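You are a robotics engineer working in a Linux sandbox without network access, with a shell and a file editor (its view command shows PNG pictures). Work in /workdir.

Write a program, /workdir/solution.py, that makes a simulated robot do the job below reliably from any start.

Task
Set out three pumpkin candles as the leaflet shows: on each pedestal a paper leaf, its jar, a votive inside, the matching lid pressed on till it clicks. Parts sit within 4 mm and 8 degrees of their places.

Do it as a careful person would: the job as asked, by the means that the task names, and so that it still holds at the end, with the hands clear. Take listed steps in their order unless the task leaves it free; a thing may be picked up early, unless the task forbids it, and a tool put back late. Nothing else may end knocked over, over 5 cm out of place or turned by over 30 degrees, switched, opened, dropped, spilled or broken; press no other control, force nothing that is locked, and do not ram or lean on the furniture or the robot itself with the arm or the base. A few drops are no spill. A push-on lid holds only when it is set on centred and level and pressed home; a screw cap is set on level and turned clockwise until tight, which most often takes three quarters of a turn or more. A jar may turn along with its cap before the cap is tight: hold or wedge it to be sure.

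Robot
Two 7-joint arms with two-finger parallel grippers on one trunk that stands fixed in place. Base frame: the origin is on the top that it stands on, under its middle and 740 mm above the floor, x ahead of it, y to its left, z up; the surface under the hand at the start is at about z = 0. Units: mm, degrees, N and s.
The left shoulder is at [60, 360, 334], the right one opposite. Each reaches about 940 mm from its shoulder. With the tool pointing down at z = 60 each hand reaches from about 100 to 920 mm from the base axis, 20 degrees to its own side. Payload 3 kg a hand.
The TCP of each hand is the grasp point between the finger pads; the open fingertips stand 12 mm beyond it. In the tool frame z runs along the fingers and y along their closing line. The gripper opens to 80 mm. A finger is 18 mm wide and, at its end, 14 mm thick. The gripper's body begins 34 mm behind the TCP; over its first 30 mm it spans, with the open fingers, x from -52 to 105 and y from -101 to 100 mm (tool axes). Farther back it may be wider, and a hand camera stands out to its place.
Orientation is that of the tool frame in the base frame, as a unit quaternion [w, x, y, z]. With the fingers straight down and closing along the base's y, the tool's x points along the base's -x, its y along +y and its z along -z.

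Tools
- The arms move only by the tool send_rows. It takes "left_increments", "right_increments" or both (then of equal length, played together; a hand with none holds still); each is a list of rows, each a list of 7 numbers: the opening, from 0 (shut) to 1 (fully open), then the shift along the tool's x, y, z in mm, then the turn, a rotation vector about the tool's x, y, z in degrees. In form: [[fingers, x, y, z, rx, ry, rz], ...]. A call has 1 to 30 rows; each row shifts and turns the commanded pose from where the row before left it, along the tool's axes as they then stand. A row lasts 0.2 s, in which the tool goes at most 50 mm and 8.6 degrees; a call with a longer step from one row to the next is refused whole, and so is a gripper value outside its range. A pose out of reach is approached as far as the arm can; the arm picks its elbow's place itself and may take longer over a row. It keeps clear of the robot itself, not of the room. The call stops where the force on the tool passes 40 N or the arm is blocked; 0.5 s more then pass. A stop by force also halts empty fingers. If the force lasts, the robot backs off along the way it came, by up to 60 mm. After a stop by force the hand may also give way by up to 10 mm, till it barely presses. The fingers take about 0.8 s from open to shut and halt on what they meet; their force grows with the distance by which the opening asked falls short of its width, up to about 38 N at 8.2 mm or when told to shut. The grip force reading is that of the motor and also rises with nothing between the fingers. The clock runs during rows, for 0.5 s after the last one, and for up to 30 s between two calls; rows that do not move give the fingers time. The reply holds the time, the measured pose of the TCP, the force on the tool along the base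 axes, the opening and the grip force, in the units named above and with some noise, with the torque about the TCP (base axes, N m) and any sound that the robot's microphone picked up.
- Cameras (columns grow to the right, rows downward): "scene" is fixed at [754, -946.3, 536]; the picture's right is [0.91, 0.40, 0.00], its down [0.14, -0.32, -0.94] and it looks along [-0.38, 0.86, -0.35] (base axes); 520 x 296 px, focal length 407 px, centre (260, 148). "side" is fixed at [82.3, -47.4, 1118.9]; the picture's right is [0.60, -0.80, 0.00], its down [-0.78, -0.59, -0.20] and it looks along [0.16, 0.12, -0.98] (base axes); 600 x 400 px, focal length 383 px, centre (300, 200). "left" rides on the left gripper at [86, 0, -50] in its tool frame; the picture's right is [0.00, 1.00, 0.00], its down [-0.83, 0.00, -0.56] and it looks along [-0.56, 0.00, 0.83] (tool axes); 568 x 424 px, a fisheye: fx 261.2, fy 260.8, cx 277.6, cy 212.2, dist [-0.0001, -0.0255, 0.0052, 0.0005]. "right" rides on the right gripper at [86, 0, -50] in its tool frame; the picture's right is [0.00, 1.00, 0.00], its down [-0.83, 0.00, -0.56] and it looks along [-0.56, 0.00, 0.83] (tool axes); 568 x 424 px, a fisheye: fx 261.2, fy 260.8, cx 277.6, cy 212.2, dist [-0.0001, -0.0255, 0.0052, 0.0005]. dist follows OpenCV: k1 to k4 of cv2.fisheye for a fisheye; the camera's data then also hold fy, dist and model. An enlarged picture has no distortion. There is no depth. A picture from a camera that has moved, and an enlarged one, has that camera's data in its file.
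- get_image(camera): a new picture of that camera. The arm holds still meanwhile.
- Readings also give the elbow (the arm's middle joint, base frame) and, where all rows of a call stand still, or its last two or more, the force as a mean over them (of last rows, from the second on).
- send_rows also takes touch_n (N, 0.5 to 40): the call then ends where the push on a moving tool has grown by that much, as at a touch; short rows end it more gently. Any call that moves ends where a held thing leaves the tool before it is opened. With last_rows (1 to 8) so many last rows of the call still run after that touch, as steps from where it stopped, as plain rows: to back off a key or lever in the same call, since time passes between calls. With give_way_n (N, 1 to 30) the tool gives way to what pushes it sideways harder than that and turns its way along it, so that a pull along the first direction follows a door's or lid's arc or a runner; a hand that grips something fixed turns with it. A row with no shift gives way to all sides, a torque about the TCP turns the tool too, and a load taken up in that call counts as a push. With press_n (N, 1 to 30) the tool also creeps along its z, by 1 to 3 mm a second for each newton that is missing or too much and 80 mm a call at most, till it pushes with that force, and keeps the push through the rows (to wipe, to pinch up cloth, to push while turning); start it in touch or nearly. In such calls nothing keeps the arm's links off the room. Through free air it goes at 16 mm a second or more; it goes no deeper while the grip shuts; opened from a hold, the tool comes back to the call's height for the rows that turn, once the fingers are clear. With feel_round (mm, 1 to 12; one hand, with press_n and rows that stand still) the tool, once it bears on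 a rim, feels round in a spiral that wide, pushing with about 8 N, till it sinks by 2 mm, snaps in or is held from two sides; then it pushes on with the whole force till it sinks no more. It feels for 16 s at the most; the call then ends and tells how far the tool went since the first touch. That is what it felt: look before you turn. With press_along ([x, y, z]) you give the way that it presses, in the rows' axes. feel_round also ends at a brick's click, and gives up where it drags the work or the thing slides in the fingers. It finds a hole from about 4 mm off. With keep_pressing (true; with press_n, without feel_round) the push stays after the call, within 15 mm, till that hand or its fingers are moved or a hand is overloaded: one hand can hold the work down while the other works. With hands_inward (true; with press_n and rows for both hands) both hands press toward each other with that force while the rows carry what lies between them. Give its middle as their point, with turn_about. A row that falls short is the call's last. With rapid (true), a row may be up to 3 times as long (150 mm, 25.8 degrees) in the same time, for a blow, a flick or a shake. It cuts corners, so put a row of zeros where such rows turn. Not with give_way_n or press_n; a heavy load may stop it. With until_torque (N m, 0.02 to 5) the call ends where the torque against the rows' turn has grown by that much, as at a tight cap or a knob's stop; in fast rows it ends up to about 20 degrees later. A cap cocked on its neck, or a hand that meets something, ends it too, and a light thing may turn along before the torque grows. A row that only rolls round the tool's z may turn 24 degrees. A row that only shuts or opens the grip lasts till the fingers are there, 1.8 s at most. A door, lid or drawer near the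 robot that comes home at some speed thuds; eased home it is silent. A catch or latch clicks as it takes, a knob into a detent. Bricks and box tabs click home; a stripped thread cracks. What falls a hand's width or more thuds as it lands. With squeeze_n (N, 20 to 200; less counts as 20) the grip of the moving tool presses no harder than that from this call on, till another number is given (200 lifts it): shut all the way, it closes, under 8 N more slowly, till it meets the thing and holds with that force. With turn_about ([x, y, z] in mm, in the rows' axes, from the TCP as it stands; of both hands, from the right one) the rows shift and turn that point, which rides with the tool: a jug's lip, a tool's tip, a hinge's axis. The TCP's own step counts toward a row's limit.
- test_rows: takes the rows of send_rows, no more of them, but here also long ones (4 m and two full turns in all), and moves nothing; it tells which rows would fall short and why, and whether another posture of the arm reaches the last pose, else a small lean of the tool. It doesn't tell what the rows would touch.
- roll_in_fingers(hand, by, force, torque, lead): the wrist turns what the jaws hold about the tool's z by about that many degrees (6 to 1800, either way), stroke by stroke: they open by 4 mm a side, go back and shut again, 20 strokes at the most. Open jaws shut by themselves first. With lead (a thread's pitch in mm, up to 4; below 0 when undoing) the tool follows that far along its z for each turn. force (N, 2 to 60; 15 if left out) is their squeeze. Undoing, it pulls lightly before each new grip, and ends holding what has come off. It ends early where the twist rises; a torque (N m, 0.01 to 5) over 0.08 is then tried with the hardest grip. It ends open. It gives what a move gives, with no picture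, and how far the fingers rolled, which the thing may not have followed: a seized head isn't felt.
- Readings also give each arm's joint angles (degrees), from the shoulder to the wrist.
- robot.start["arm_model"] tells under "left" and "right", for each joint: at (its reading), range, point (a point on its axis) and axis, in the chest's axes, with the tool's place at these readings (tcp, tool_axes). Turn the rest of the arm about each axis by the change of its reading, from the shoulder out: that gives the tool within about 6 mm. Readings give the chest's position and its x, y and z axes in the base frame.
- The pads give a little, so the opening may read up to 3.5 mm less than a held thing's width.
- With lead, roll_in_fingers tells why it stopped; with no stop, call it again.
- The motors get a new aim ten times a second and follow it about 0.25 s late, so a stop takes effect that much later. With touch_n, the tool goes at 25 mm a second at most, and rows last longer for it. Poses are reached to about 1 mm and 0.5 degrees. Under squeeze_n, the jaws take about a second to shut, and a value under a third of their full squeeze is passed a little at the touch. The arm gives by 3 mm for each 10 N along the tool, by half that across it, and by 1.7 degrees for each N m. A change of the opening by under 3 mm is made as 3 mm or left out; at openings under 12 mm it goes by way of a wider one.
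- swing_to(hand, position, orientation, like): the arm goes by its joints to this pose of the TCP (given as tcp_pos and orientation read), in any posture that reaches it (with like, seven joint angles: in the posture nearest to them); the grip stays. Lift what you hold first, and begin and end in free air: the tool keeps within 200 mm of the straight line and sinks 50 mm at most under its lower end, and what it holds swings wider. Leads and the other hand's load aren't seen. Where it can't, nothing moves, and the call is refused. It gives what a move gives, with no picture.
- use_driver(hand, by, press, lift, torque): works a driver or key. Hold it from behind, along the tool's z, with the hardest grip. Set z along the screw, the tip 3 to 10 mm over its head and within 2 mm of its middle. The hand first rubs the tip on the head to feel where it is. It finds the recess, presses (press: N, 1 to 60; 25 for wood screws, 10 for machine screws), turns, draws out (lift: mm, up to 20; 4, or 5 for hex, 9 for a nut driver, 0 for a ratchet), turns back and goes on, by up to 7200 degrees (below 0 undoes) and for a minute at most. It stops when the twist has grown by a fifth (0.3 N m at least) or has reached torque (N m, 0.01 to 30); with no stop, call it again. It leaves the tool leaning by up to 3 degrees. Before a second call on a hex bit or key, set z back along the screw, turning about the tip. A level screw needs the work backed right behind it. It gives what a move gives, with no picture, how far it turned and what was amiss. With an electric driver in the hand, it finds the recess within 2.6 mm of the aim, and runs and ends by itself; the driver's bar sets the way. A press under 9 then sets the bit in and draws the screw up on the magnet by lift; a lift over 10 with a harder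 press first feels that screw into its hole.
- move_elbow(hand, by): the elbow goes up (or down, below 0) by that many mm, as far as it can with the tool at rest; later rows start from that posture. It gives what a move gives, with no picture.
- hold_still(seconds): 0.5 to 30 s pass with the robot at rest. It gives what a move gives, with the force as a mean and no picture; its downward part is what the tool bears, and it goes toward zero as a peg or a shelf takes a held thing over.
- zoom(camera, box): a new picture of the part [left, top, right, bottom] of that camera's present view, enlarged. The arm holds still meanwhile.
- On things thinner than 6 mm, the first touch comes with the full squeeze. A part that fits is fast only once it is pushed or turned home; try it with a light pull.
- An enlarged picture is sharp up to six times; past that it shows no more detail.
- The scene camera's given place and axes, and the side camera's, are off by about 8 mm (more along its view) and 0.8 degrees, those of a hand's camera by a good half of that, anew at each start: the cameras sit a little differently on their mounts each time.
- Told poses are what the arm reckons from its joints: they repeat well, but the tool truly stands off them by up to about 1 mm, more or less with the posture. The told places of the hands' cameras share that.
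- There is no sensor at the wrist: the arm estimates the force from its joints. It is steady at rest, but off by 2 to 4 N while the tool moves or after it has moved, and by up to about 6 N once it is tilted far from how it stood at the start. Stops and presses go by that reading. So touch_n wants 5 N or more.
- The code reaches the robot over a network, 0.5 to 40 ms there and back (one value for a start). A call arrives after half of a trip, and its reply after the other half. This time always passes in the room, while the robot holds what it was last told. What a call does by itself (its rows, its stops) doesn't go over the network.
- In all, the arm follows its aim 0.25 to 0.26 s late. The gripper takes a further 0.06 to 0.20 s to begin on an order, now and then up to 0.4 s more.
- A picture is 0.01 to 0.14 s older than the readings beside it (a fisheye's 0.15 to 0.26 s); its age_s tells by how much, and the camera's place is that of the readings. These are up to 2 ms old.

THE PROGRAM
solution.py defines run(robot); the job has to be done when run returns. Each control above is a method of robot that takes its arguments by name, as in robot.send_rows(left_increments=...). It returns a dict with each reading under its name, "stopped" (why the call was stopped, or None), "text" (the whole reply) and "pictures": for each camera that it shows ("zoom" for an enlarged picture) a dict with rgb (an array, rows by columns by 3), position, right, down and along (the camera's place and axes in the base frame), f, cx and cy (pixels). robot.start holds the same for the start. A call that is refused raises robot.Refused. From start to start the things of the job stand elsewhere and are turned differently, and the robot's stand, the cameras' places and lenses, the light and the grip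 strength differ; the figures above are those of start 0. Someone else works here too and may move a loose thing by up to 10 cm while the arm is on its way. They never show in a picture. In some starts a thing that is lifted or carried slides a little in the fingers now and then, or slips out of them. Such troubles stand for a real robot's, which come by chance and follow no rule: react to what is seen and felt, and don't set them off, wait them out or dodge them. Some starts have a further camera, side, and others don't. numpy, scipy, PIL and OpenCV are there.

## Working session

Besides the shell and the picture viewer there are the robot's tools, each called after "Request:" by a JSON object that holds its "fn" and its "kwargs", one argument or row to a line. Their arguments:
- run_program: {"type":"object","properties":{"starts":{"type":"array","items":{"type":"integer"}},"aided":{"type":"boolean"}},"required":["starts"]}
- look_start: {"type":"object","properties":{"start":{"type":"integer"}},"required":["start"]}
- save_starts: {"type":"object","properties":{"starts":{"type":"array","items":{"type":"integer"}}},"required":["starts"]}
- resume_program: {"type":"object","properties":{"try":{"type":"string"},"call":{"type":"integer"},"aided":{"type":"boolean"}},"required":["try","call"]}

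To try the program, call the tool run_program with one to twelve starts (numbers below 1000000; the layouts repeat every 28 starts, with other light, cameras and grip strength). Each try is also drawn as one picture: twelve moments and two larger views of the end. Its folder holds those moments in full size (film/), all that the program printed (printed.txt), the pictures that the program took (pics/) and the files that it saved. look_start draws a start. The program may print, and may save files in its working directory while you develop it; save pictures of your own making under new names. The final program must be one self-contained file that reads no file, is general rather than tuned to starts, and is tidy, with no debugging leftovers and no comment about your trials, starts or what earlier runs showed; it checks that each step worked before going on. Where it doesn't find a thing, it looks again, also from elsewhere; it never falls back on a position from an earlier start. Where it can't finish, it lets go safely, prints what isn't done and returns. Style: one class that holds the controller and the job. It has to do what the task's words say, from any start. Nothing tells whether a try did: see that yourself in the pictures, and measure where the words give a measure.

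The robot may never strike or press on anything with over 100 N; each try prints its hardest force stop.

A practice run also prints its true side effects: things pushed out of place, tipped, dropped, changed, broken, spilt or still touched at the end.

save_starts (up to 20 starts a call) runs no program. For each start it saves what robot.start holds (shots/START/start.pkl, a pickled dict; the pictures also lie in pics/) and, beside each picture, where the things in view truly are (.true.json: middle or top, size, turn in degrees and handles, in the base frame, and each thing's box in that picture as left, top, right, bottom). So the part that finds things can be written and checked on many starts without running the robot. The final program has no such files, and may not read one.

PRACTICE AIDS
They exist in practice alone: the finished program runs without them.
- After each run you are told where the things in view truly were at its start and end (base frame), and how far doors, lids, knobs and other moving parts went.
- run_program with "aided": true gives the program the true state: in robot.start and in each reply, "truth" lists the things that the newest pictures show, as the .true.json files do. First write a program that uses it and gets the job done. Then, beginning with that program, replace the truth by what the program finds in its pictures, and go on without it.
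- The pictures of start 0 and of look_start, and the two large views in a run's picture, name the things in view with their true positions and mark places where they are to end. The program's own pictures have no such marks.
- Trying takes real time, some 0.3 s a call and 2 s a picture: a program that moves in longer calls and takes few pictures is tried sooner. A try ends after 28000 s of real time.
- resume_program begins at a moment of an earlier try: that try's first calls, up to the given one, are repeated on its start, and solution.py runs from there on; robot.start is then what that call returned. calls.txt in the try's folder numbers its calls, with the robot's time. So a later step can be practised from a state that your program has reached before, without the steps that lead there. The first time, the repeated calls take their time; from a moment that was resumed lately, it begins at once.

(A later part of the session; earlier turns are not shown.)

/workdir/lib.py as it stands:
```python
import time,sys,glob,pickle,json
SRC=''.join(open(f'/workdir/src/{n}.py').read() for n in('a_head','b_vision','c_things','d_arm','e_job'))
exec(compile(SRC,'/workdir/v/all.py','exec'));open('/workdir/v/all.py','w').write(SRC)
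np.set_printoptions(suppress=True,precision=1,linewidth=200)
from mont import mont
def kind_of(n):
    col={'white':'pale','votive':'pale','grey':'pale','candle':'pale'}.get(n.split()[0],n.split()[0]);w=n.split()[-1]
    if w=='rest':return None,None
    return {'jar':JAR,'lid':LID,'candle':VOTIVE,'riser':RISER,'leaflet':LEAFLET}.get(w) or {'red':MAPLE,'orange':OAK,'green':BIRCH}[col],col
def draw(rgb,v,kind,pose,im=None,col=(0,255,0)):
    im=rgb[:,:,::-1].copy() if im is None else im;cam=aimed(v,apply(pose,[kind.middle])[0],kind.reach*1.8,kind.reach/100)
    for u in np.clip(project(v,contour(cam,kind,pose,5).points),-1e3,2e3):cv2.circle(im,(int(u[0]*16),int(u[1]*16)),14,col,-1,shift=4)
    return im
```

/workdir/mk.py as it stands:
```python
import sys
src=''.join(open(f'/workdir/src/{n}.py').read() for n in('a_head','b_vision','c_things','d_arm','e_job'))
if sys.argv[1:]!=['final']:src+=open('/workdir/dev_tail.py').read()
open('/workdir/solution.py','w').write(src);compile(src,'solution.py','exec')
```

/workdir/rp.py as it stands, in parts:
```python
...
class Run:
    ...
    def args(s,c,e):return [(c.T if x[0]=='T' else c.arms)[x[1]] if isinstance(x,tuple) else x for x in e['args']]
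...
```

```bash
cd /workdir && python sc.py 032; python - <<'EOF'
from rp import *
R=Run('032_start318')
for i,(n,k,r) in enumerate(R.log):
    if isinstance(r,dict) and r.get('pictures') and i>380:
        v=[t['centre'] for t in r['truth'] if 'votive' in t['name']]
        if v:print(i,n,v)
EOF
```

```text
032_start262 1.2/0 2.4/1 2.4/2 | 0.3/1 2.1/1 2.1/0 | 0.9/0 1.0/0 1.0/1 | t=0
032_start274 0.9/0 1.1/0 1.1/1 | 0.3/0 1.6/0 1.6/0 | 1.5/0 1.0/1 1.0/1 | t=0
032_start279 0.6/0 1.4/1 1.4/2 | 1.6/0 0.9/1 0.9/1 | 2.4/0 1.4/1 1.0/2 | t=0
032_start290 1.2/0 2.0/1 2.0/3 | 1.3/0 1.7/0 1.7/0 | 0.9/0 0.0/0 0.0/1 | t=0
032_start318 0.9/0 2.0/1 2.0/2 | 0.3/0 1.1/1 1.1/0 | 0.9/0 1.0/0 1.0/1 | t=0
381 zoom [[323.0, -106.0, 101.0], [319.0, 28.0, 66.0], [325.0, -241.0, 82.0]]
382 zoom [[323.0, -106.0, 101.0], [319.0, 28.0, 66.0], [325.0, -241.0, 82.0]]
392 get_image [[323.0, -106.0, 101.0], [320.0, 26.0, 66.0], [325.0, -241.0, 82.0]]
393 zoom [[323.0, -106.0, 101.0], [320.0, 26.0, 66.0], [325.0, -241.0, 82.0]]
394 zoom [[323.0, -106.0, 101.0], [320.0, 26.0, 66.0], [325.0, -241.0, 82.0]]
400 zoom [[323.0, -106.0, 101.0], [320.0, 26.0, 66.0], [325.0, -241.0, 82.0]]
414 zoom [[323.0, -106.0, 101.0], [320.0, 26.0, 66.0], [325.0, -241.0, 82.0]]
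415 zoom [[323.0, -106.0, 101.0], [320.0, 26.0, 66.0], [325.0, -241.0, 82.0]]
427 get_image [[323.0, -106.0, 101.0], [320.0, 26.0, 66.0], [325.0, -242.0, 82.0]]
428 zoom [[323.0, -106.0, 101.0], [320.0, 26.0, 66.0], [325.0, -242.0, 82.0]]
429 zoom [[323.0, -106.0, 101.0], [320.0, 26.0, 66.0], [325.0, -242.0, 82.0]]
436 zoom [[323.0, -106.0, 101.0], [320.0, 26.0, 66.0], [325.0, -242.0, 82.0]]
446 zoom [[323.0, -106.0, 101.0], [320.0, 26.0, 66.0], [325.0, -242.0, 82.0]]
447 zoom [[323.0, -106.0, 101.0], [320.0, 26.0, 66.0], [325.0, -242.0, 82.0]]
457 get_image [[324.0, -106.0, 101.0], [320.0, 26.0, 66.0], [325.0, -242.0, 82.0]]
458 zoom [[324.0, -106.0, 101.0], [320.0, 26.0, 66.0], [325.0, -242.0, 82.0]]
459 zoom [[324.0, -106.0, 101.0], [320.0, 26.0, 66.0], [325.0, -242.0, 82.0]]
462 get_image [[324.0, -106.0, 101.0], [320.0, 26.0, 66.0], [325.0, -242.0, 82.0]]
463 zoom [[324.0, -106.0, 101.0], [320.0, 26.0, 66.0], [325.0, -242.0, 82.0]]
464 zoom [[324.0, -106.0, 101.0], [320.0, 26.0, 66.0], [325.0, -242.0, 82.0]]
467 get_image [[324.0, -106.0, 101.0], [320.0, 26.0, 66.0], [325.0, -242.0, 82.0]]
468 zoom [[324.0, -106.0, 101.0], [320.0, 26.0, 66.0], [325.0, -242.0, 82.0]]
469 zoom [[324.0, -106.0, 101.0], [320.0, 26.0, 66.0], [325.0, -242.0, 82.0]]
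472 get_image [[324.0, -106.0, 101.0], [320.0, 26.0, 66.0], [325.0, -242.0, 82.0]]
473 zoom [[324.0, -106.0, 101.0], [320.0, 26.0, 66.0], [325.0, -242.0, 82.0]]
474 zoom [[324.0, -106.0, 101.0], [320.0, 26.0, 66.0], [325.0, -242.0, 82.0]]
476 get_image [[324.0, -106.0, 101.0], [320.0, 26.0, 66.0], [325.0, -242.0, 82.0]]
477 get_image [[320.0, 26.0, 66.0], [325.0, -242.0, 82.0]]
478 get_image [[320.0, 26.0, 66.0], [325.0, -242.0, 82.0]]
```

View /workdir/runs/032_start318/film.png

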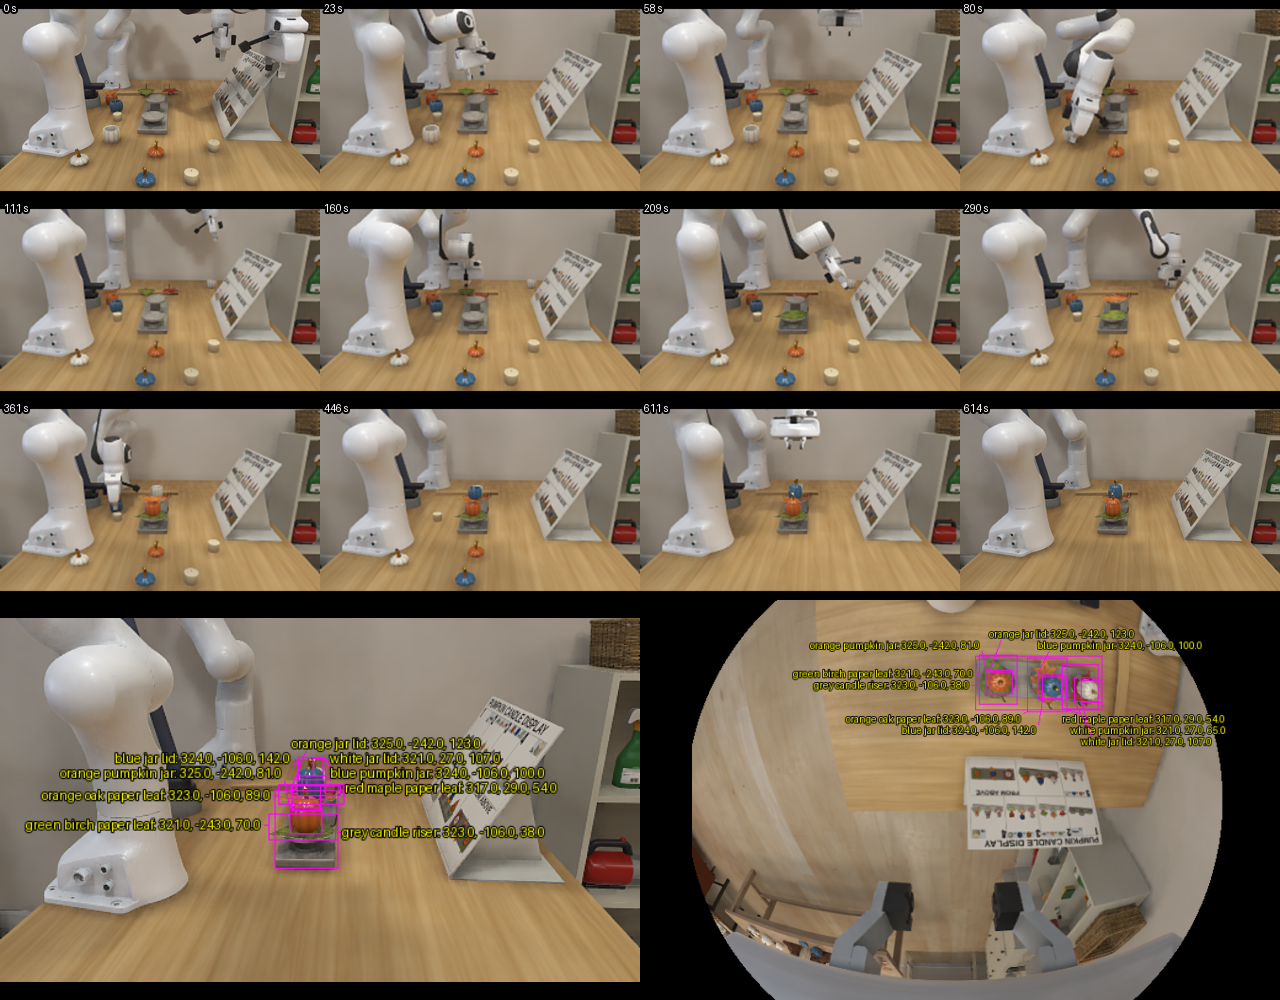

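```bash
cd /workdir && python mk.py final && wc -l solution.py && awk 'length>120{print FILENAME": "FNR}' solution.py; python - <<'EOF'
import ast,re,collections
s=open('solution.py').read();t=ast.parse(s)
names=[n.name for n in ast.walk(t) if isinstance(n,(ast.FunctionDef,ast.ClassDef))]
names+=[x.id for n in t.body if isinstance(n,ast.Assign) for y in n.targets for x in ast.walk(y) if isinstance(x,ast.Name)]
names+=[a.asname or a.name for n in t.body if isinstance(n,(ast.Import,ast.ImportFrom)) for a in n.names]
print('unused:',[n for n in set(names) if len(re.findall(r'\b'+n+r'\b',s))<2])
for f in ast.walk(t):
    if isinstance(f,ast.FunctionDef):
        st={x.id for x in ast.walk(f) if isinstance(x,ast.Name) and isinstance(x.ctx,ast.Store)}|{a.arg for a in f.args.args}
        ld={x.id for x in ast.walk(f) if isinstance(x,ast.Name) and isinstance(x.ctx,ast.Load)}
        if st-ld-{'_','self'}:print(f.name,st-ld)
print(re.findall(r'.*\b(?:open\(|pickle|truth|imwrite|debug|trial|start \d|TODO).*',s))
EOF
cat src/b_vision.py
```

```text
1700 solution.py
unused: ['__init__']
[]
# ---------------------------------------------------------------- vision

# Colours as (log red/green, log green/blue), less those of the table top.
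PALETTE = [('wood', 0.0, 0.0), ('wood', 0.05, 0.08), ('pale', -0.11, -0.14), ('pale', -0.16, -0.28),
           ('blue', -0.42, -0.48), ('green', -0.25, 0.39), ('red', 0.62, -0.12),
           ('orange', 0.26, 0.34), ('orange', 0.48, 0.45), ('orange', 0.33, 0.08)]
COLOURS = ('red', 'green', 'blue', 'orange', 'pale')
CONTRAST = np.array([2.5, 2.0, 1.0], np.float32)    # what two chromas and brightness count at an edge
CHANCE = 0.35                                       # the share of a wrong outline that meets some edge
STANDING, LOOSE = (10, 10, 0.3, 0.3, 0.3, 20), (20, 20, 6, 10, 10, 20)    # how far a fit may take a thing
FLOORS = (0, 16)                                    # the heights of the table and of the leaf rest
TOP = lattice(range(-60, 840, 4), range(-900, 1000, 4), [0]).reshape(225, -1, 3)    # a grid on the table


def make_view(picture, mount=np.eye(4), table=None):
    """A picture with its camera, which sits off its told place by the mount."""
    told = shift(*picture['position'])
    axes = np.column_stack([picture['right'], picture['down'], picture['along']])
    told[:3, :3] = Rotation.from_matrix(axes).as_matrix()
    red, green, blue = cv2.split(np.log(picture['rgb'].astype(np.float32) + 8))
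    return Record(told=told, pose=told @ mount, table=table, shape=red.shape,
                  f=np.array([picture['f'], picture.get('fy', picture['f'])]),
                  centre=np.array([picture['cx'], picture['cy']]) - 0.5,
                  dist=picture['dist'] if picture.get('model') == 'fisheye' else None,
                  pixels=np.dstack([red - green, green - blue, (red + green + blue) / 3]),
                  open=np.ones(red.shape, np.float32))


def project(camera, points):
    seen = (np.asarray(points, float) - camera.pose[:3, 3]) @ camera.pose[:3, :3]
    if camera.dist is None:
        return camera.centre + camera.f * seen[..., :2] / np.maximum(seen[..., 2:], 1)
    angle = np.arctan2(size(seen[..., :2]), seen[..., 2])[..., None]
    bent = angle * np.polyval([*camera.dist[::-1], 1], np.minimum(angle, 1.3) ** 2)
    return camera.centre + camera.f * unit(seen[..., :2]) * bent


def sample(camera, image, points):
    """What the image holds where a 2-d array of points shows; zero outside it."""
    return cv2.remap(image, project(camera, points).astype(np.float32), None, cv2.INTER_LINEAR)


def blurred(image, pixels):
    return cv2.GaussianBlur(image.astype(np.float32), (0, 0), pixels)


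def grown(mask, pixels):
    return cv2.dilate(mask, cv2.getStructuringElement(cv2.MORPH_ELLIPSE, (2 * pixels + 1,) * 2))


def aimed(view, target, radius, scale):
    """A virtual camera at the view's place that looks at a target with scale mm to the pixel."""
    ray = target - view.pose[:3, 3]
    down = unit(np.cross(ray, view.pose[:3, 0]))
    pose = view.pose.copy()
    pose[:3, :3] = np.column_stack([np.cross(down, unit(ray)), down, unit(ray)])
    half = int(radius / scale)
    return Record(pose=pose, f=size(ray) / scale, centre=half, dist=None, shape=(2 * half + 1,) * 2,
                  depth=size(ray), scale=scale)


def screen(camera):
    """The points, at its target's depth, that the pixels of a virtual camera show."""
    rows, columns = camera.shape
    flat = (lattice(range(rows), range(columns))[:, ::-1] - camera.centre) / camera.f
    return apply(camera.pose, np.column_stack([flat, np.ones(len(flat))]) * camera.depth).reshape(rows, columns, 3)


def polygon(camera, piece, pose):
    """The corners of a piece's outline as (x, y, z, column, row), clockwise in the picture.
    A flat piece is taken as it is listed, any other as convex."""
    points = apply(pose, piece)
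    pixels = np.clip(project(camera, points), -2e4, 2e4).astype(np.float32)
    order = cv2.convexHull(pixels, returnPoints=False)[:, 0] if np.ptp(piece[:, 2]) else np.arange(len(piece))
    if cv2.contourArea(pixels[order], oriented=True) < 0:
        order = order[::-1]
    return np.hstack([points, pixels])[order]


def filled(camera, polygons):
    mask = np.zeros(camera.shape, np.uint8)
    for corner_list in polygons:
        cv2.fillPoly(mask, [np.round(corner_list[:, 3:] * 16).astype(np.int32)], 1, shift=4)
    return mask


def hide(view, pieces, pose, degrees):
    """Marks what these pieces cover, and a margin of so many degrees, as not to be used."""
    ahead = [piece[unit(apply(inv(view.pose) @ pose, piece))[:, 2] > 0.15] for piece in pieces]
    mask = filled(view, [polygon(view, piece, pose) for piece in ahead if len(piece) > 2])
    view.open[grown(mask, int(np.radians(degrees) * view.f[0]) + 1) > 0] = 0


def middle_of(kind, pose):
    return apply(pose, [kind.middle])[0]


def contour(camera, kind, pose, gap):
    """Points along the visible edges of a thing, about gap pixels apart, with outward normals."""
    from_above = (camera.pose[:3, 3] - pose[:3, 3]) @ pose[:3, 2] > kind.middle[2]
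    cover, found = np.zeros(camera.shape, np.uint8), []
    for layer in kind.layers if from_above else kind.layers[::-1]:
        outlines = [polygon(camera, piece, pose) for piece in layer]
        starts = np.vstack(outlines)
        sides = np.vstack([np.roll(outline, -1, 0) for outline in outlines]) - starts
        ends = np.cumsum(size(sides[:, 3:]))
        along = np.arange(gap / 2, ends[-1], gap)
        side = np.searchsorted(ends, along)
        spots = starts[side] + sides[side] * (1 - (ends[side] - along) / size(sides[side, 3:]))[:, None]
        normals = unit(sides[side, 3:])[:, ::-1] * [1, -1]
        mask = filled(camera, outlines)
        u, v = np.clip(np.round(spots[:, 3:] + 1.7 * normals), 0, camera.shape[0] - 1).astype(int).T
        free = (mask[v, u] == 0) & (grown(cover, 2)[v, u] == 0)
        stress = kind.stress if layer is kind.layers[0] else 1
        marks = np.tile([gap * camera.scale * stress, layer is kind.layers[-1]], (len(spots), 1))
        found.append(np.hstack([spots, normals, marks])[free])
        cover |= mask
    found = np.vstack(found)
    return Record(points=found[:, :3], pixels=found[:, 3:5], normals=found[:, 5:7],
                  lengths=found[:, 7], outer=found[:, 8], cover=cover)


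def table_colour(view):
    """The chroma of the table top, from a view over it."""
    chroma = sample(view, blurred(view.pixels, 1), TOP[40:165, 140:350])[..., :2].reshape(-1, 2)
    warm = np.median(chroma[chroma.sum(1) >= np.median(chroma.sum(1))], 0)
    return np.median(chroma[size(chroma - warm) < 0.1], 0)


def colour_map(view, colour):
    """How much each pixel of a view has the colour, from 0 to 1.  The wood's own colour is
    followed across the picture, as the light's sheen pales it."""
    chroma = cv2.resize(view.pixels[..., :2], None, fx=0.5, fy=0.5, interpolation=cv2.INTER_AREA) - view.table
    coarse, sheen, width = chroma[::4, ::4], 0, view.f[0] / 60
    for _ in range(5):
        wood = size(coarse - sheen) < 0.07
        sheen = blurred(coarse * wood[..., None], width) / (blurred(wood, width)[..., None] + 0.02)
    plain = chroma - cv2.resize(sheen, chroma.shape[1::-1])
    misses = [size((plain if name == 'wood' else chroma) - tone) for name, *tone in PALETTE]
    wanted = np.array([name == colour for name, *_ in PALETTE], np.float32)
    return cv2.resize(wanted[np.argmin(misses, 0)], view.shape[::-1])


def colour_of(view, kind, pose):
    """The colour of a thing in a view.  Pale counts little, as any glaze shows it in its sheen."""
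    cover = filled(view, [polygon(view, piece, pose) for piece in sum(kind.layers, [])]) * view.open
    return max(COLOURS, key=lambda colour: (colour_map(view, colour) * cover).sum() * (0.4 if colour == 'pale' else 1))


def blobs(view, colour, region):
    """Where patches of a colour and of a part's size lie in a region of the table, the clearest first."""
    grid = TOP + [0, 0, 20]
    patch = sample(view, colour_map(view, colour) * view.open, grid)
    peak = blurred(patch, 3 if colour == 'pale' else 6) - 1.6 * blurred(patch, 16)
    found = (peak >= grown(peak, 9)) & (peak > 0.1) & region
    return grid[found][np.argsort(-peak[found])]


def locate(views, kind, poses):
    """Of many poses, that at which a large pale thing covers most pale and is most fringed by wood."""
    score = np.zeros(len(poses))
    for view in views:
        pale = blurred((colour_map(view, 'pale') - 0.5) * view.open, 2)
        for first in range(0, len(poses), 20000):
            batch = slice(first, first + 20000)
            score[batch] += sample(view, pale, apply(poses[batch], kind.inside)).mean(1)
            score[batch] -= sample(view, pale, apply(poses[batch], kind.fringe)).mean(1)
    return poses[score.argmax()]


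def match(view, hue, kind, guesses, slack):
    """Slides each guessed pose level across the picture by up to slack mm, to where its edges
    and its colour agree best.  Returns the poses, the best first."""
    middle = apply(guesses, [kind.middle])[:, 0].mean(0)
    camera = aimed(view, middle, kind.reach * 1.4 + slack, kind.grain)
    stamp = aimed(view, middle, kind.reach * 1.4, kind.grain)
    points = screen(camera)
    blur = max(0.6, 0.5 * size(project(view, points[camera.centre, camera.centre + 1]) - project(view, middle)))
    usable = sample(view, view.open, points) > 0.99
    tint = ((sample(view, blurred(hue, blur), points) - 0.4) * usable).astype(np.float32)
    pixels = sample(view, blurred(view.pixels, blur), points) * CONTRAST
    across, down = (cv2.Sobel(pixels, -1, *order, scale=1 / 8) for order in ((1, 0), (0, 1)))
    inner = grown((~usable).astype(np.uint8), 2) == 0
    edges = []
    for angle in np.arange(8) * np.pi / 8:
        strength = size(across * np.cos(angle) + down * np.sin(angle))
        squarely = (strength ** 2 / ((across ** 2 + down ** 2).sum(-1) + 1e-9)) ** 4
        edges.append(blurred(inner * (squarely * strength / (strength + 0.04) - 0.15), 0.8))
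    span = camera.shape[0] - stamp.shape[0] + 1
    scores, poses = [], []
    for guess in guesses:
        line = contour(stamp, kind, guess, 3)
        stencil = (2.0 * line.cover - grown(line.cover, 4)) * kind.trust * kind.grain ** 2 * 4 / kind.reach
        score = cv2.matchTemplate(tint, stencil.astype(np.float32), cv2.TM_CCORR)
        sectors = np.round(np.arctan2(line.normals[:, 1], line.normals[:, 0]) * 8 / np.pi).astype(int) % 8
        spots = np.clip(np.round(line.pixels), 0, stamp.shape[0] - 1).astype(int)
        for (u, v), sector, length in zip(spots, sectors, line.lengths):
            score += length * edges[sector][v:v + span, u:u + span]
        row, col = np.unravel_index(score.argmax(), score.shape)
        ray = points[row + stamp.centre, col + stamp.centre] - view.pose[:3, 3]
        slide = view.pose[:3, 3] + ray * (middle[2] - view.pose[2, 3]) / ray[2] - middle
        scores.append(score[row, col])
        poses.append(shift(*slide) @ guess)
    return np.array(poses)[np.argsort(scores)[::-1]]


def edge_offsets(view, hue, kind, pose, reach):
    """Searches the picture for the edges of a thing, up to reach mm to either side of where the
    pose puts them."""
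    camera = aimed(view, middle_of(kind, pose), kind.reach * 1.8, kind.reach / 100)
    line = contour(camera, kind, pose, 4)
    rays = unit(line.points - view.pose[:3, 3])
    tangents = unit(np.cross(rays, line.normals @ camera.pose[:3, :2].T))
    normals = np.cross(tangents, rays)
    pixel = 1 / np.median(size(project(view, line.points + normals) - project(view, line.points)))
    blur = max(1.1 * pixel, reach / 12)
    steps = np.linspace(-1, 1, 61) * (reach + 2 * blur)
    spacing = steps[1] - steps[0]
    across = line.points[:, None] + steps[:, None] * normals[:, None]
    profile = sum(sample(view, view.pixels, across + side * blur * tangents[:, None]) for side in (-1.5, 0, 1.5)) / 3
    slope = size(gaussian_filter1d(profile * CONTRAST, blur / spacing, axis=1, order=1)) * blur / spacing
    fade = -gaussian_filter1d(sample(view, hue, across), 7, axis=1, order=1, mode='nearest') * 7 / 0.4
    usable = sample(view, view.open, across) > 0.99
    usable = gaussian_filter1d(usable.astype(float), blur / spacing, axis=1) > 0.995
    peaks = (slope >= np.roll(slope, 1, 1)) & (slope >= np.roll(slope, -1, 1)) & usable & (np.abs(steps) <= reach)
    merit = peaks * np.sqrt(slope) * np.exp(-0.5 * (steps / reach) ** 2)
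    merit *= 1 + 2 * kind.trust * line.outer[:, None] * np.clip(fade, 0, 1)
    rows, best = np.arange(len(merit)), np.clip(merit.argmax(1), 1, len(steps) - 2)
    before, top, after = (slope[rows, best + k] for k in (-1, 0, 1))
    between = np.clip(0.5 * (before - after) / np.minimum(before - 2 * top + after, -1e-9), -1, 1)
    return Record(points=line.points, normals=normals, offsets=steps[best] + spacing * between, pixel=pixel,
                  lengths=line.lengths * usable[:, len(steps) // 2], whole=line.lengths.sum(),
                  sure=np.minimum(top / 0.03, 1) ** 2 * (merit.max(1) > 0))


def fit(views, hues, kind, pose, spread, reaches, frame=np.eye(4), mount_spread=(0,) * 6, anchors=()):
    """Fits a thing's pose to the edges in the views; spread tells how far it may stray along and
    about the axes of frame.  The camera's mount is fitted too if it is given room, also to the
    anchors: (view, hue, kind, pose) of what has a known place.  Tells which share of the edges was
    shown, the quality (the share of those that agree) and the evidence (the length of edge that
    agrees beyond chance)."""
    room = np.maximum(np.concatenate([spread, mount_spread]), 1e-4)
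    axes, strayed, mount = frame[:3, :3], np.zeros(12), inv(views[0].told) @ views[0].pose
    for reach in reaches:
        found, slopes = [], []
        for view, hue, seen, where in [*((view, hue, kind, pose) for view, hue in zip(views, hues)), *anchors]:
            if any(mount_spread):
                view = Record(**{**vars(view), 'pose': view.told @ mount})
            edges = edge_offsets(view, hue, seen, where, reach)
            lever = np.radians(np.cross(edges.points - pose[:3, 3], edges.normals))
            swing = np.radians(np.cross(edges.points - view.pose[:3, 3], edges.normals))
            own, eye = axes * (seen is kind), view.pose[:3, :3]
            slopes.append(np.hstack([edges.normals @ own, lever @ own, -edges.normals @ eye, -swing @ eye]))
            found.append(np.column_stack([edges.offsets, edges.lengths, edges.lengths / edges.whole, edges.sure,
                                          np.full(len(lever), 0.25 + edges.pixel)]))
        slope = np.vstack(slopes)
        offsets, lengths, weights, sure, noise = np.vstack(found).T
        step = np.zeros(12)
        for share in (0.6, 0.4, 0.25, 0.2):
            scale = np.maximum(share * reach, noise)
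            pull = 40 * weights * sure / (scale ** 2 * (1 + ((offsets - slope @ step) / scale) ** 2) ** 2)
            step = np.linalg.solve(slope.T * pull @ slope + np.diag(room ** -2),
                                   slope.T @ (pull * offsets) - strayed / room ** 2)
        strayed += step
        pose = nudged(pose, np.concatenate([axes @ step[:3], axes @ step[3:6]]))
        mount = mount @ nudged(np.eye(4), step[6:])
    agree = sure * np.exp(-((offsets - slope @ step) / noise) ** 2)
    return Record(kind=kind, pose=pose, mount=mount, shown=weights.sum() / len(views),
                  quality=agree @ weights / (weights.sum() + 1e-3), evidence=(agree - CHANCE) @ lengths)


def stem_side(view, hue, pose):
    """A lid's dome is the same at ten turns: the one at which its stem's edges agree best, the
    stem covers most of what is not coloured like the dome, and its cap most gold."""
    camera = aimed(view, middle_of(LID, pose), LID.reach * 1.2, 0.4)
    pixels, usable = (sample(view, image, screen(camera)) for image in (view.pixels, view.open))
    stem, dome = LID.layers

    def mask(pieces, turn):
        return usable * filled(camera, [polygon(camera, piece, turn) for piece in pieces])

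    cover = mask(dome, pose) > 0
    if not cover.any():
        return pose
    unlike = (pixels - np.median(pixels[cover], 0)) * CONTRAST
    glint = blurred(unlike[..., 2] > 0.3, 1.5) > 0.1
    odd = (np.minimum(size(unlike), 1.0) - 0.45) * cover * ~glint
    gold = np.clip(1.5 - size((pixels[..., :2] - view.table - (0.13, 0.38)) / (0.16, 0.28)), 0, 1) - 0.3

    def merit(turn):
        coloured = (odd * mask(stem, turn) + gold * mask(stem[-1:], turn)).sum() * camera.scale ** 2
        return coloured + fit([view], [hue], LID, turn, STANDING, (1.5, 1)).evidence

    return max(pose @ JAR.turns, key=merit)


def recognise(view, kind, colour, guesses, slack, level=False):
    """The best fit of a thing that lies within slack mm of one of the guessed poses.  A leaf is
    held to the guess's height and slope only if it is known to be level; else it is laid flat on
    the table or on the leaf rest where that fits as well."""
    def refine(pose, flat=level):
        standing = flat or (kind.name != 'leaf' and tilt(pose) < 5)
        return fit([view], [hue], kind, pose, STANDING if standing else LOOSE, kind.reaches)

    hue = colour_map(view, colour)
    best = max(map(refine, match(view, hue, kind, guesses, slack)[:4]), key=lambda found: found.evidence)
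    if kind is LID:
        return refine(stem_side(view, hue, best.pose))
    for height in FLOORS if kind.name == 'leaf' else ():
        if abs(best.pose[2, 3] - height) < 5 and tilt(best.pose) < 4:
            flat = refine(shift(*best.pose[:2, 3], height) @ spin(Z, heading(best.pose)), True)
            return flat if flat.quality > best.quality - 0.1 else best
    return best


def table_edge(view):
    """The y at which the table ends on the left."""
    wood = sample(view, colour_map(view, 'wood'), TOP[55:180]).mean(0)
    return TOP[0, np.argmax(np.cumsum(wood - 0.3)), 1]
```

Request:
{"fn": "run_program", "kwargs": {
  "starts": [1008,1037,1066,1095,1124,1153,1182,1211,1240,1269]
}}

```text
start 1008: the program ran to its end; ended at 558 s after 432 calls; force stops 0; side effects: none; picture: runs/033_start1008/film.png
truly, at the start (base frame, mm): grey candle riser middle [307.0, 115.0, 38.0], turned -82.0 degrees; red maple paper leaf middle [457.0, 587.0, 25.0], turned 130.0 degrees; white pumpkin jar middle [160.0, 246.0, 24.0], turned 56.0 degrees; votive candle middle [123.0, 124.0, 19.0], turned 7.0 degrees; orange oak paper leaf middle [88.0, 584.0, 23.0], turned 135.0 degrees; blue pumpkin jar middle [526.0, -145.0, 24.0], turned 133.0 degrees; votive candle middle [156.0, -117.0, 19.0], turned -82.0 degrees; green birch paper leaf middle [210.0, 399.0, 14.0], turned -90.0 degrees; orange pumpkin jar middle [430.0, 440.0, 24.0], turned 61.0 degrees; votive candle middle [296.0, -121.0, 19.0], turned 30.0 degrees; white jar lid middle [491.0, 211.0, 25.0], turned 132.0 degrees; blue jar lid middle [628.0, -141.0, 25.0], turned 16.0 degrees; orange jar lid middle [473.0, -10.0, 25.0], turned 5.0 degrees; candle leaflet middle [660.0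, 176.0, 133.0], turned -94.0 degrees
truly, at the end (base frame, mm): grey candle riser middle [307.0, 115.0, 38.0], turned -82.0 degrees; red maple paper leaf middle [284.0, 249.0, 54.0], turned 173.0 degrees; white pumpkin jar middle [288.0, 249.0, 65.0], turned 170.0 degrees; votive candle middle [306.0, 114.0, 101.0], turned -60.0 degrees; orange oak paper leaf middle [306.0, 115.0, 89.0], turned -161.0 degrees; blue pumpkin jar middle [307.0, 116.0, 100.0], turned 171.0 degrees; votive candle middle [327.0, -17.0, 82.0], turned -54.0 degrees; green birch paper leaf middle [322.0, -21.0, 70.0], turned -151.0 degrees; orange pumpkin jar middle [327.0, -18.0, 81.0], turned -45.0 degrees; votive candle middle [288.0, 249.0, 66.0], turned 73.0 degrees; white jar lid middle [288.0, 249.0, 107.0], turned -81.0 degrees; blue jar lid middle [307.0, 116.0, 142.0], turned -81.0 degrees; orange jar lid middle [327.0, -18.0, 123.0], turned -82.0 degrees
All three candles are set out.

start 1037: the program ran to its end; ended at 543 s after 430 calls; force stops 0; side effects: none; picture: runs/033_start1037/film.png
truly, at the start (base frame, mm): grey candle riser middle [345.0, 130.0, 38.0], turned -90.0 degrees; red maple paper leaf middle [663.0, 466.0, 25.0], turned -126.0 degrees; white pumpkin jar middle [192.0, 102.0, 24.0], turned 104.0 degrees; votive candle middle [380.0, -149.0, 19.0], turned -17.0 degrees; orange oak paper leaf middle [227.0, 406.0, 14.0], turned -8.0 degrees; blue pumpkin jar middle [148.0, 222.0, 24.0], turned -103.0 degrees; votive candle middle [334.0, -244.0, 19.0], turned -124.0 degrees; green birch paper leaf middle [441.0, 549.0, 14.0], turned 156.0 degrees; orange pumpkin jar middle [485.0, 192.0, 24.0], turned 49.0 degrees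; votive candle middle [163.0, -28.0, 19.0], turned 150.0 degrees; white jar lid middle [652.0, -217.0, 25.0], turned 86.0 degrees; blue jar lid middle [463.0, -2.0, 25.0], turned 159.0 degrees; orange jar lid middle [499.0, -95.0, 25.0], turned 86.0 degrees; candle leaflet middle [674.0, 136.0, 133.0], turned -93.0 degrees; leaf rest middle [460.0, 457.0, 8.0], turned -88.0 degrees
truly, at the end (base frame, mm): grey candle riser middle [345.0, 130.0, 38.0], turned -90.0 degrees; red maple paper leaf middle [342.0, 266.0, 54.0], turned 165.0 degrees; white pumpkin jar middle [345.0, 266.0, 65.0], turned -162.0 degrees; votive candle middle [346.0, 265.0, 66.0], turned 9.0 degrees; orange oak paper leaf middle [345.0, 130.0, 89.0], turned -170.0 degrees; blue pumpkin jar middle [346.0, 129.0, 100.0], turned -90.0 degrees; votive candle middle [345.0, -6.0, 82.0], turned -111.0 degrees; green birch paper leaf middle [340.0, -7.0, 70.0], turned -160.0 degrees; orange pumpkin jar middle [345.0, -6.0, 81.0], turned 54.0 degrees; votive candle middle [345.0, 130.0, 101.0], turned 153.0 degrees; white jar lid middle [345.0, 266.0, 107.0], turned -89.0 degrees; blue jar lid middle [346.0, 129.0, 142.0], turned -90.0 degrees; orange jar lid middle [345.0, -6.0, 123.0], turned -93.0 degrees
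All three candles are set out.

start 1066: the program ran to its end; ended at 507 s after 399 calls; force stops 0; side effects: none; picture: runs/033_start1066/film.png
truly, at the start (base frame, mm): grey candle riser middle [338.0, 177.0, 38.0], turned -91.0 degrees; red maple paper leaf middle [596.0, 542.0, 23.0], turned -9.0 degrees; white pumpkin jar middle [223.0, 429.0, 24.0], turned -88.0 degrees; votive candle middle [113.0, -4.0, 19.0], turned 142.0 degrees; orange oak paper leaf middle [321.0, 642.0, 22.0], turned -79.0 degrees; blue pumpkin jar middle [481.0, 179.0, 24.0], turned 172.0 degrees; votive candle middle [299.0, -81.0, 19.0], turned -73.0 degrees; green birch paper leaf middle [444.0, 521.0, 30.0], turned -106.0 degrees; orange pumpkin jar middle [93.0, 211.0, 24.0], turned 13.0 degrees; votive candle middle [434.0, -257.0, 19.0], turned -125.0 degrees; white jar lid middle [510.0, -146.0, 25.0], turned -160.0 degrees; blue jar lid middle [377.0, -120.0, 25.0], turned 44.0 degrees; orange jar lid middle [243.0, -198.0, 25.0], turned -51.0 degrees; candle leaflet middle [663.0, 213.0, 133.0], turned -88.0 degrees
truly, at the end (base frame, mm): grey candle riser middle [338.0, 177.0, 38.0], turned -91.0 degrees; red maple paper leaf middle [337.0, 314.0, 54.0], turned 164.0 degrees; white pumpkin jar middle [341.0, 314.0, 65.0], turned -162.0 degrees; votive candle middle [341.0, 314.0, 66.0], turned 71.0 degrees; orange oak paper leaf middle [338.0, 179.0, 89.0], turned -171.0 degrees; blue pumpkin jar middle [337.0, 179.0, 100.0], turned -163.0 degrees; votive candle middle [335.0, 44.0, 82.0], turned -100.0 degrees; green birch paper leaf middle [330.0, 42.0, 70.0], turned -162.0 degrees; orange pumpkin jar middle [334.0, 43.0,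 81.0], turned 54.0 degrees; votive candle middle [337.0, 179.0, 101.0], turned -71.0 degrees; white jar lid middle [341.0, 314.0, 107.0], turned -91.0 degrees; blue jar lid middle [337.0, 179.0, 142.0], turned -89.0 degrees; orange jar lid middle [334.0, 43.0, 123.0], turned -90.0 degrees
All three candles are set out.

start 1095: the program ran to its end; ended at 588 s after 451 calls; force stops 0; side effects: none; picture: runs/033_start1095/film.png
truly, at the start (base frame, mm): grey candle riser middle [389.0, 186.0, 38.0], turned 81.0 degrees; red maple paper leaf middle [649.0, 501.0, 27.0], turned 16.0 degrees; white pumpkin jar middle [280.0, -68.0, 24.0], turned -98.0 degrees; votive candle middle [146.0, -63.0, 19.0], turned 23.0 degrees; orange oak paper leaf middle [292.0, 487.0, 28.0], turned -111.0 degrees; blue pumpkin jar middle [134.0, 16.0, 24.0], turned 176.0 degrees; votive candle middle [249.0, 246.0, 19.0], turned 144.0 degrees; green birch paper leaf middle [467.0, 472.0, 30.0], turned -93.0 degrees; orange pumpkin jar middle [135.0, 220.0, 24.0], turned -59.0 degrees; votive candle middle [297.0, -167.0, 19.0], turned -78.0 degrees; white jar lid middle [410.0, -76.0, 25.0], turned -83.0 degrees; blue jar lid middle [512.0, -173.0, 25.0], turned 173.0 degrees; orange jar lid middle [345.0, -293.0, 25.0], turned 165.0 degrees; candle leaflet middle [671.0, 104.0, 133.0], turned -93.0 degrees; leaf rest middle [471.0, 477.0, 8.0], turned -95.0 degrees
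truly, at the end (base frame, mm): grey candle riser middle [389.0, 186.0, 38.0], turned 81.0 degrees; red maple paper leaf middle [371.0, 52.0, 54.0], turned -24.0 degrees; white pumpkin jar middle [368.0, 53.0, 65.0], turned -27.0 degrees; votive candle middle [368.0, 53.0, 66.0], turned 71.0 degrees; orange oak paper leaf middle [390.0, 186.0, 89.0], turned 0.0 degrees; blue pumpkin jar middle [390.0, 187.0, 100.0], turned 153.0 degrees; votive candle middle [390.0, 187.0, 101.0], turned 135.0 degrees; green birch paper leaf middle [417.0, 320.0, 70.0], turned 11.0 degrees; orange pumpkin jar middle [412.0, 320.0, 81.0], turned -63.0 degrees; votive candle middle [410.0, 321.0, 82.0], turned 14.0 degrees; white jar lid middle [368.0, 53.0, 107.0], turned 81.0 degrees; blue jar lid middle [390.0, 187.0, 142.0], turned 82.0 degrees; orange jar lid middle [412.0, 320.0, 123.0], turned 81.0 degrees
votive for the blue jar: the arm found no way there
votive for the blue jar: the votive for the blue jar is not where it was
All three candles are set out.

start 1124: the program ran to its end; ended at 618 s after 488 calls; force stops 0; side effects: none; picture: runs/033_start1124/film.png
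truly, at the start (base frame, mm): grey candle riser middle [335.0, 156.0, 38.0], turned -88.0 degrees; red maple paper leaf middle [521.0, 490.0, 23.0], turned -81.0 degrees; white pumpkin jar middle [194.0, 316.0, 29.0], turned -70.0 degrees; votive candle middle [332.0, -124.0, 19.0], turned -72.0 degrees; orange oak paper leaf middle [113.0, 518.0, 24.0], turned -63.0 degrees; blue pumpkin jar middle [172.0, 197.0, 24.0], turned -48.0 degrees; votive candle middle [144.0, -39.0, 19.0], turned 28.0 degrees; green birch paper leaf middle [350.0, 482.0, 26.0], turned -105.0 degrees; orange pumpkin jar middle [202.0, 88.0, 24.0], turned 112.0 degrees; votive candle middle [241.0, -271.0, 19.0], turned 112.0 degrees; white jar lid middle [409.0, -205.0, 25.0], turned -34.0 degrees; blue jar lid middle [454.0, 37.0, 25.0], turned -39.0 degrees; orange jar lid middle [586.0, -223.0, 25.0], turned 161.0 degrees; candle leaflet middle [641.0, 156.0, 133.0], turned -101.0 degrees
truly, at the end (base frame, mm): grey candle riser middle [335.0, 156.0, 38.0], turned -88.0 degrees; red maple paper leaf middle [325.0, 292.0, 54.0], turned 168.0 degrees; white pumpkin jar middle [329.0, 292.0, 65.0], turned 21.0 degrees; votive candle middle [335.0, 157.0, 101.0], turned -26.0 degrees; orange oak paper leaf middle [335.0, 157.0, 89.0], turned -168.0 degrees; blue pumpkin jar middle [336.0, 156.0, 100.0], turned -15.0 degrees; votive candle middle [329.0, 292.0, 66.0], turned 62.0 degrees; green birch paper leaf middle [336.0, 21.0, 70.0], turned -158.0 degrees; orange pumpkin jar middle [342.0, 22.0, 81.0], turned 129.0 degrees; votive candle middle [342.0, 22.0, 82.0], turned 148.0 degrees; white jar lid middle [329.0, 292.0, 107.0], turned -87.0 degrees; blue jar lid middle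 [336.0, 156.0, 142.0], turned -87.0 degrees; orange jar lid middle [342.0, 22.0, 123.0], turned -86.0 degrees
white jar: no grip reaches it
white jar: it slipped out of the fingers
All three candles are set out.

start 1153: the program ran to its end; ended at 485 s after 392 calls; force stops 0; side effects: none; picture: runs/033_start1153/film.png
truly, at the start (base frame, mm): grey candle riser middle [434.0, 125.0, 38.0], turned -82.0 degrees; red maple paper leaf middle [476.0, 525.0, 25.0], turned 99.0 degrees; white pumpkin jar middle [237.0, 307.0, 24.0], turned -51.0 degrees; votive candle middle [409.0, -135.0, 19.0], turned 2.0 degrees; orange oak paper leaf middle [144.0, 562.0, 30.0], turned -83.0 degrees; blue pumpkin jar middle [263.0, 181.0, 24.0], turned -118.0 degrees; votive candle middle [291.0, 23.0, 19.0], turned 153.0 degrees; green birch paper leaf middle [298.0, 496.0, 30.0], turned -91.0 degrees; orange pumpkin jar middle [166.0, 174.0, 24.0], turned -24.0 degrees; votive candle middle [373.0, -215.0, 19.0], turned -145.0 degrees; white jar lid middle [285.0, -186.0, 25.0], turned -36.0 degrees; blue jar lid middle [102.0, -20.0, 25.0], turned -32.0 degrees; orange jar lid middle [587.0, -169.0, 25.0], turned -153.0 degrees; candle leaflet middle [675.0, 201.0, 133.0], turned -87.0 degrees
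truly, at the end (base frame, mm): grey candle riser middle [434.0, 125.0, 38.0], turned -82.0 degrees; red maple paper leaf middle [411.0, 258.0, 54.0], turned 174.0 degrees; white pumpkin jar middle [414.0, 259.0, 65.0], turned -81.0 degrees; votive candle middle [454.0, -8.0, 82.0], turned 18.0 degrees; orange oak paper leaf middle [433.0, 124.0, 89.0], turned -161.0 degrees; blue pumpkin jar middle [434.0, 126.0, 100.0], turned 171.0 degrees; votive candle middle [415.0, 257.0, 66.0], turned -127.0 degrees; green birch paper leaf middle [449.0, -10.0, 70.0], turned -151.0 degrees; orange pumpkin jar middle [454.0, -7.0, 81.0], turned -117.0 degrees; votive candle middle [435.0, 125.0, 101.0], turned -73.0 degrees; white jar lid middle [414.0, 259.0, 107.0], turned -81.0 degrees; blue jar lid middle [434.0, 126.0, 142.0], turned -82.0 degrees; orange jar lid middle [454.0, -7.0, 123.0], turned -81.0 degrees
All three candles are set out.

start 1182: the program ran to its end; ended at 488 s after 390 calls; force stops 0; side effects: none; picture: runs/033_start1182/film.png
truly, at the start (base frame, mm): grey candle riser middle [326.0, -119.0, 38.0], turned -86.0 degrees; red maple paper leaf middle [521.0, 223.0, 24.0], turned 14.0 degrees; white pumpkin jar middle [464.0, 12.0, 24.0], turned -105.0 degrees; votive candle middle [195.0, -292.0, 19.0], turned 72.0 degrees; orange oak paper leaf middle [126.0, 128.0, 22.0], turned 106.0 degrees; blue pumpkin jar middle [179.0, -191.0, 24.0], turned -32.0 degrees; votive candle middle [466.0, -313.0, 19.0], turned -45.0 degrees; green birch paper leaf middle [335.0, 267.0, 22.0], turned -9.0 degrees; orange pumpkin jar middle [189.0, -64.0, 24.0], turned 10.0 degrees; votive candle middle [461.0, -230.0,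 19.0], turned 128.0 degrees; white jar lid middle [460.0, -133.0, 25.0], turned 116.0 degrees; blue jar lid middle [362.0, -396.0, 25.0], turned -144.0 degrees; orange jar lid middle [258.0, -385.0, 25.0], turned 128.0 degrees; candle leaflet middle [647.0, -125.0, 133.0], turned -89.0 degrees
truly, at the end (base frame, mm): grey candle riser middle [326.0, -119.0, 38.0], turned -86.0 degrees; red maple paper leaf middle [314.0, 17.0, 54.0], turned 169.0 degrees; white pumpkin jar middle [317.0, 16.0, 65.0], turned -13.0 degrees; votive candle middle [317.0, 16.0, 66.0], turned 51.0 degrees; orange oak paper leaf middle [325.0, -119.0, 89.0], turned -166.0 degrees; blue pumpkin jar middle [326.0, -118.0, 100.0], turned -50.0 degrees; votive candle middle [336.0, -253.0, 82.0], turned -7.0 degrees; green birch paper leaf middle [331.0, -255.0, 70.0], turned -156.0 degrees; orange pumpkin jar middle [336.0, -252.0, 81.0], turned -50.0 degrees; votive candle middle [326.0, -118.0, 101.0], turned 151.0 degrees; white jar lid middle [317.0, 16.0, 107.0], turned -85.0 degrees; blue jar lid middle [326.0, -118.0, 142.0], turned -88.0 degrees; orange jar lid middle [336.0, -252.0, 123.0], turned -86.0 degrees
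All three candles are set out.

start 1211: the program ran to its end; ended at 532 s after 425 calls; force stops 0; side effects: none; picture: runs/033_start1211/film.png
truly, at the start (base frame, mm): grey candle riser middle [348.0, -133.0, 38.0], turned -92.0 degrees; red maple paper leaf middle [479.0, 331.0, 22.0], turned 105.0 degrees; white pumpkin jar middle [490.0, -62.0, 24.0], turned -88.0 degrees; votive candle middle [213.0, -292.0, 19.0], turned -137.0 degrees; orange oak paper leaf middle [158.0, 140.0, 14.0], turned -125.0 degrees; blue pumpkin jar middle [89.0, -136.0, 24.0], turned 103.0 degrees; votive candle middle [268.0, -513.0, 19.0], turned 27.0 degrees; green birch paper leaf middle [320.0, 190.0, 26.0], turned 5.0 degrees; orange pumpkin jar middle [191.0, -17.0, 24.0], turned -7.0 degrees; votive candle middle [491.0, -317.0, 19.0], turned 135.0 degrees; white jar lid middle [455.0, -182.0, 25.0], turned -3.0 degrees; blue jar lid middle [215.0, -388.0, 25.0], turned 52.0 degrees; orange jar lid middle [376.0, -413.0, 25.0], turned -20.0 degrees; candle leaflet middle [673.0, -166.0, 133.0], turned -94.0 degrees
truly, at the end (base frame, mm): grey candle riser middle [348.0, -133.0, 38.0], turned -92.0 degrees; red maple paper leaf middle [351.0, 3.0, 54.0], turned 163.0 degrees; white pumpkin jar middle [353.0, 3.0, 65.0], turned -56.0 degrees; votive candle middle [346.0, -267.0, 82.0], turned -137.0 degrees; orange oak paper leaf middle [348.0, -133.0, 89.0], turned -172.0 degrees; blue pumpkin jar middle [348.0, -134.0, 100.0], turned -163.0 degrees; votive candle middle [353.0, 2.0, 66.0], turned 143.0 degrees; green birch paper leaf middle [339.0, -269.0, 70.0], turned -163.0 degrees; orange pumpkin jar middle [344.0, -268.0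, 81.0], turned -56.0 degrees; votive candle middle [348.0, -136.0, 101.0], turned -175.0 degrees; white jar lid middle [353.0, 3.0, 107.0], turned -92.0 degrees; blue jar lid middle [348.0, -134.0, 142.0], turned -98.0 degrees; orange jar lid middle [344.0, -268.0, 123.0], turned -93.0 degrees
votive for the blue jar: it slipped out of the fingers
votive for the blue jar: it slipped out of the fingers
All three candles are set out.

start 1240: the program ran to its end; ended at 587 s after 461 calls; force stops 0; side effects: none; picture: runs/033_start1240/film.png
truly, at the start (base frame, mm): grey candle riser middle [320.0, 94.0, 38.0], turned -90.0 degrees; red maple paper leaf middle [513.0, 569.0, 22.0], turned -37.0 degrees; white pumpkin jar middle [494.0, 199.0, 24.0], turned -46.0 degrees; votive candle middle [325.0, -147.0, 19.0], turned -139.0 degrees; orange oak paper leaf middle [224.0, 442.0, 28.0], turned -57.0 degrees; blue pumpkin jar middle [193.0, 34.0, 24.0], turned 93.0 degrees; votive candle middle [121.0, -181.0, 19.0], turned -122.0 degrees; green birch paper leaf middle [361.0, 482.0, 30.0], turned -83.0 degrees; orange pumpkin jar middle [158.0, 168.0, 24.0], turned -135.0 degrees; votive candle middle [389.0, -202.0, 19.0], turned 97.0 degrees; white jar lid middle [595.0, -140.0, 25.0], turned -26.0 degrees; blue jar lid middle [533.0, -273.0, 25.0], turned -126.0 degrees; orange jar lid middle [227.0, -136.0, 25.0], turned 88.0 degrees; candle leaflet middle [667.0, 159.0, 133.0], turned -91.0 degrees
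truly, at the end (base frame, mm): grey candle riser middle [320.0, 94.0, 38.0], turned -90.0 degrees; red maple paper leaf middle [315.0, 231.0, 54.0], turned 165.0 degrees; white pumpkin jar middle [319.0, 230.0, 65.0], turned 55.0 degrees; votive candle middle [321.0, -40.0, 82.0], turned -26.0 degrees; orange oak paper leaf middle [319.0, 94.0, 89.0], turned -169.0 degrees; blue pumpkin jar middle [319.0, 95.0, 100.0], turned 91.0 degrees; votive candle middle [318.0, 230.0, 66.0], turned 81.0 degrees; green birch paper leaf middle [316.0, -43.0, 70.0], turned -159.0 degrees; orange pumpkin jar middle [320.0, -40.0, 81.0], turned -160.0 degrees; votive candle middle [320.0, 95.0, 101.0], turned 164.0 degrees; white jar lid middle [319.0, 230.0, 107.0], turned -91.0 degrees; blue jar lid middle [319.0, 95.0, 142.0], turned -88.0 degrees; orange jar lid middle [320.0, -40.0, 123.0], turned -89.0 degrees
orange leaf: it is not held as it should be
orange leaf: it is not held as it should be
orange leaf: the hand met something on its way down
orange leaf: the hand met something on its way down
orange leaf: the hand met something on its way down
orange leaf: the hand met something on its way down
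All three candles are set out.

start 1269: the program ran to its end; ended at 1176 s after 907 calls; force stops 0; side effects: none; picture: runs/033_start1269/film.png
truly, at the start (base frame, mm): grey candle riser middle [297.0, 199.0, 38.0], turned -94.0 degrees; red maple paper leaf middle [536.0, 613.0, 23.0], turned 111.0 degrees; white pumpkin jar middle [267.0, 446.0, 24.0], turned 37.0 degrees; votive candle middle [453.0, -227.0, 19.0], turned 103.0 degrees; orange oak paper leaf middle [157.0, 690.0, 24.0], turned 94.0 degrees; blue pumpkin jar middle [272.0, -187.0, 24.0], turned -170.0 degrees; votive candle middle [419.0, 56.0, 19.0], turned -47.0 degrees; green birch paper leaf middle [318.0, 693.0, 14.0], turned -65.0 degrees; orange pumpkin jar middle [44.0, 196.0, 24.0], turned -41.0 degrees; votive candle middle [409.0, 198.0, 19.0], turned 16.0 degrees; white jar lid middle [37.0, 100.0, 25.0], turned -129.0 degrees; blue jar lid middle [396.0, -99.0, 25.0], turned -164.0 degrees; orange jar lid middle [291.0, -67.0, 25.0], turned 149.0 degrees; candle leaflet middle [597.0, 219.0, 133.0], turned -96.0 degrees; leaf rest middle [331.0, 600.0, 8.0], turned -98.0 degrees
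truly, at the end (base frame, mm): grey candle riser middle [297.0, 199.0, 38.0], turned -94.0 degrees; red maple paper leaf middle [302.0, 335.0, 54.0], turned 161.0 degrees; white pumpkin jar middle [306.0, 334.0, 65.0], turned -21.0 degrees; votive candle middle [288.0, 66.0, 82.0], turned 161.0 degrees; orange oak paper leaf middle [296.0, 200.0, 89.0], turned -174.0 degrees; blue pumpkin jar middle [297.0, 200.0, 100.0], turned -57.0 degrees; votive candle middle [297.0, 200.0, 101.0], turned -29.0 degrees; green birch paper leaf middle [282.0, 64.0, 70.0], turned -164.0 degrees; orange pumpkin jar middle [287.0, 67.0, 81.0], turned -130.0 degrees; votive candle middle [305.0, 334.0, 66.0], turned -35.0 degrees; white jar lid middle [464.0, -92.0, 12.0], turned -135.0 degrees; blue jar lid middle [297.0, 200.0, 142.0], turned -93.0 degrees; orange jar lid middle [287.0, 67.0, 123.0], turned -94.0 degrees
red leaf: it is not held as it should be
red leaf: it is not held as it should be
red leaf: the hand met something on its way down
red leaf: the hand met something on its way down
red leaf: the hand met something on its way down
red leaf: the hand met something on its way down
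orange jar: it slipped out of the fingers
white lid: it slipped out of the fingers
white lid: it slipped out of the fingers
white lid: it was not found
white lid: it was not found
white lid: it was not found
white lid: it was not found
white lid: it was not found
white lid: it was not found
white lid: it was not found
white lid: it was not found
white lid: it was not found
white lid: it was not found
white lid: it was not found
white lid: it was not found
white lid: it was not found
white lid: it was not found
white lid: it was not found
white lid: it was not found
white lid: it was not found
Not done: white lid
```

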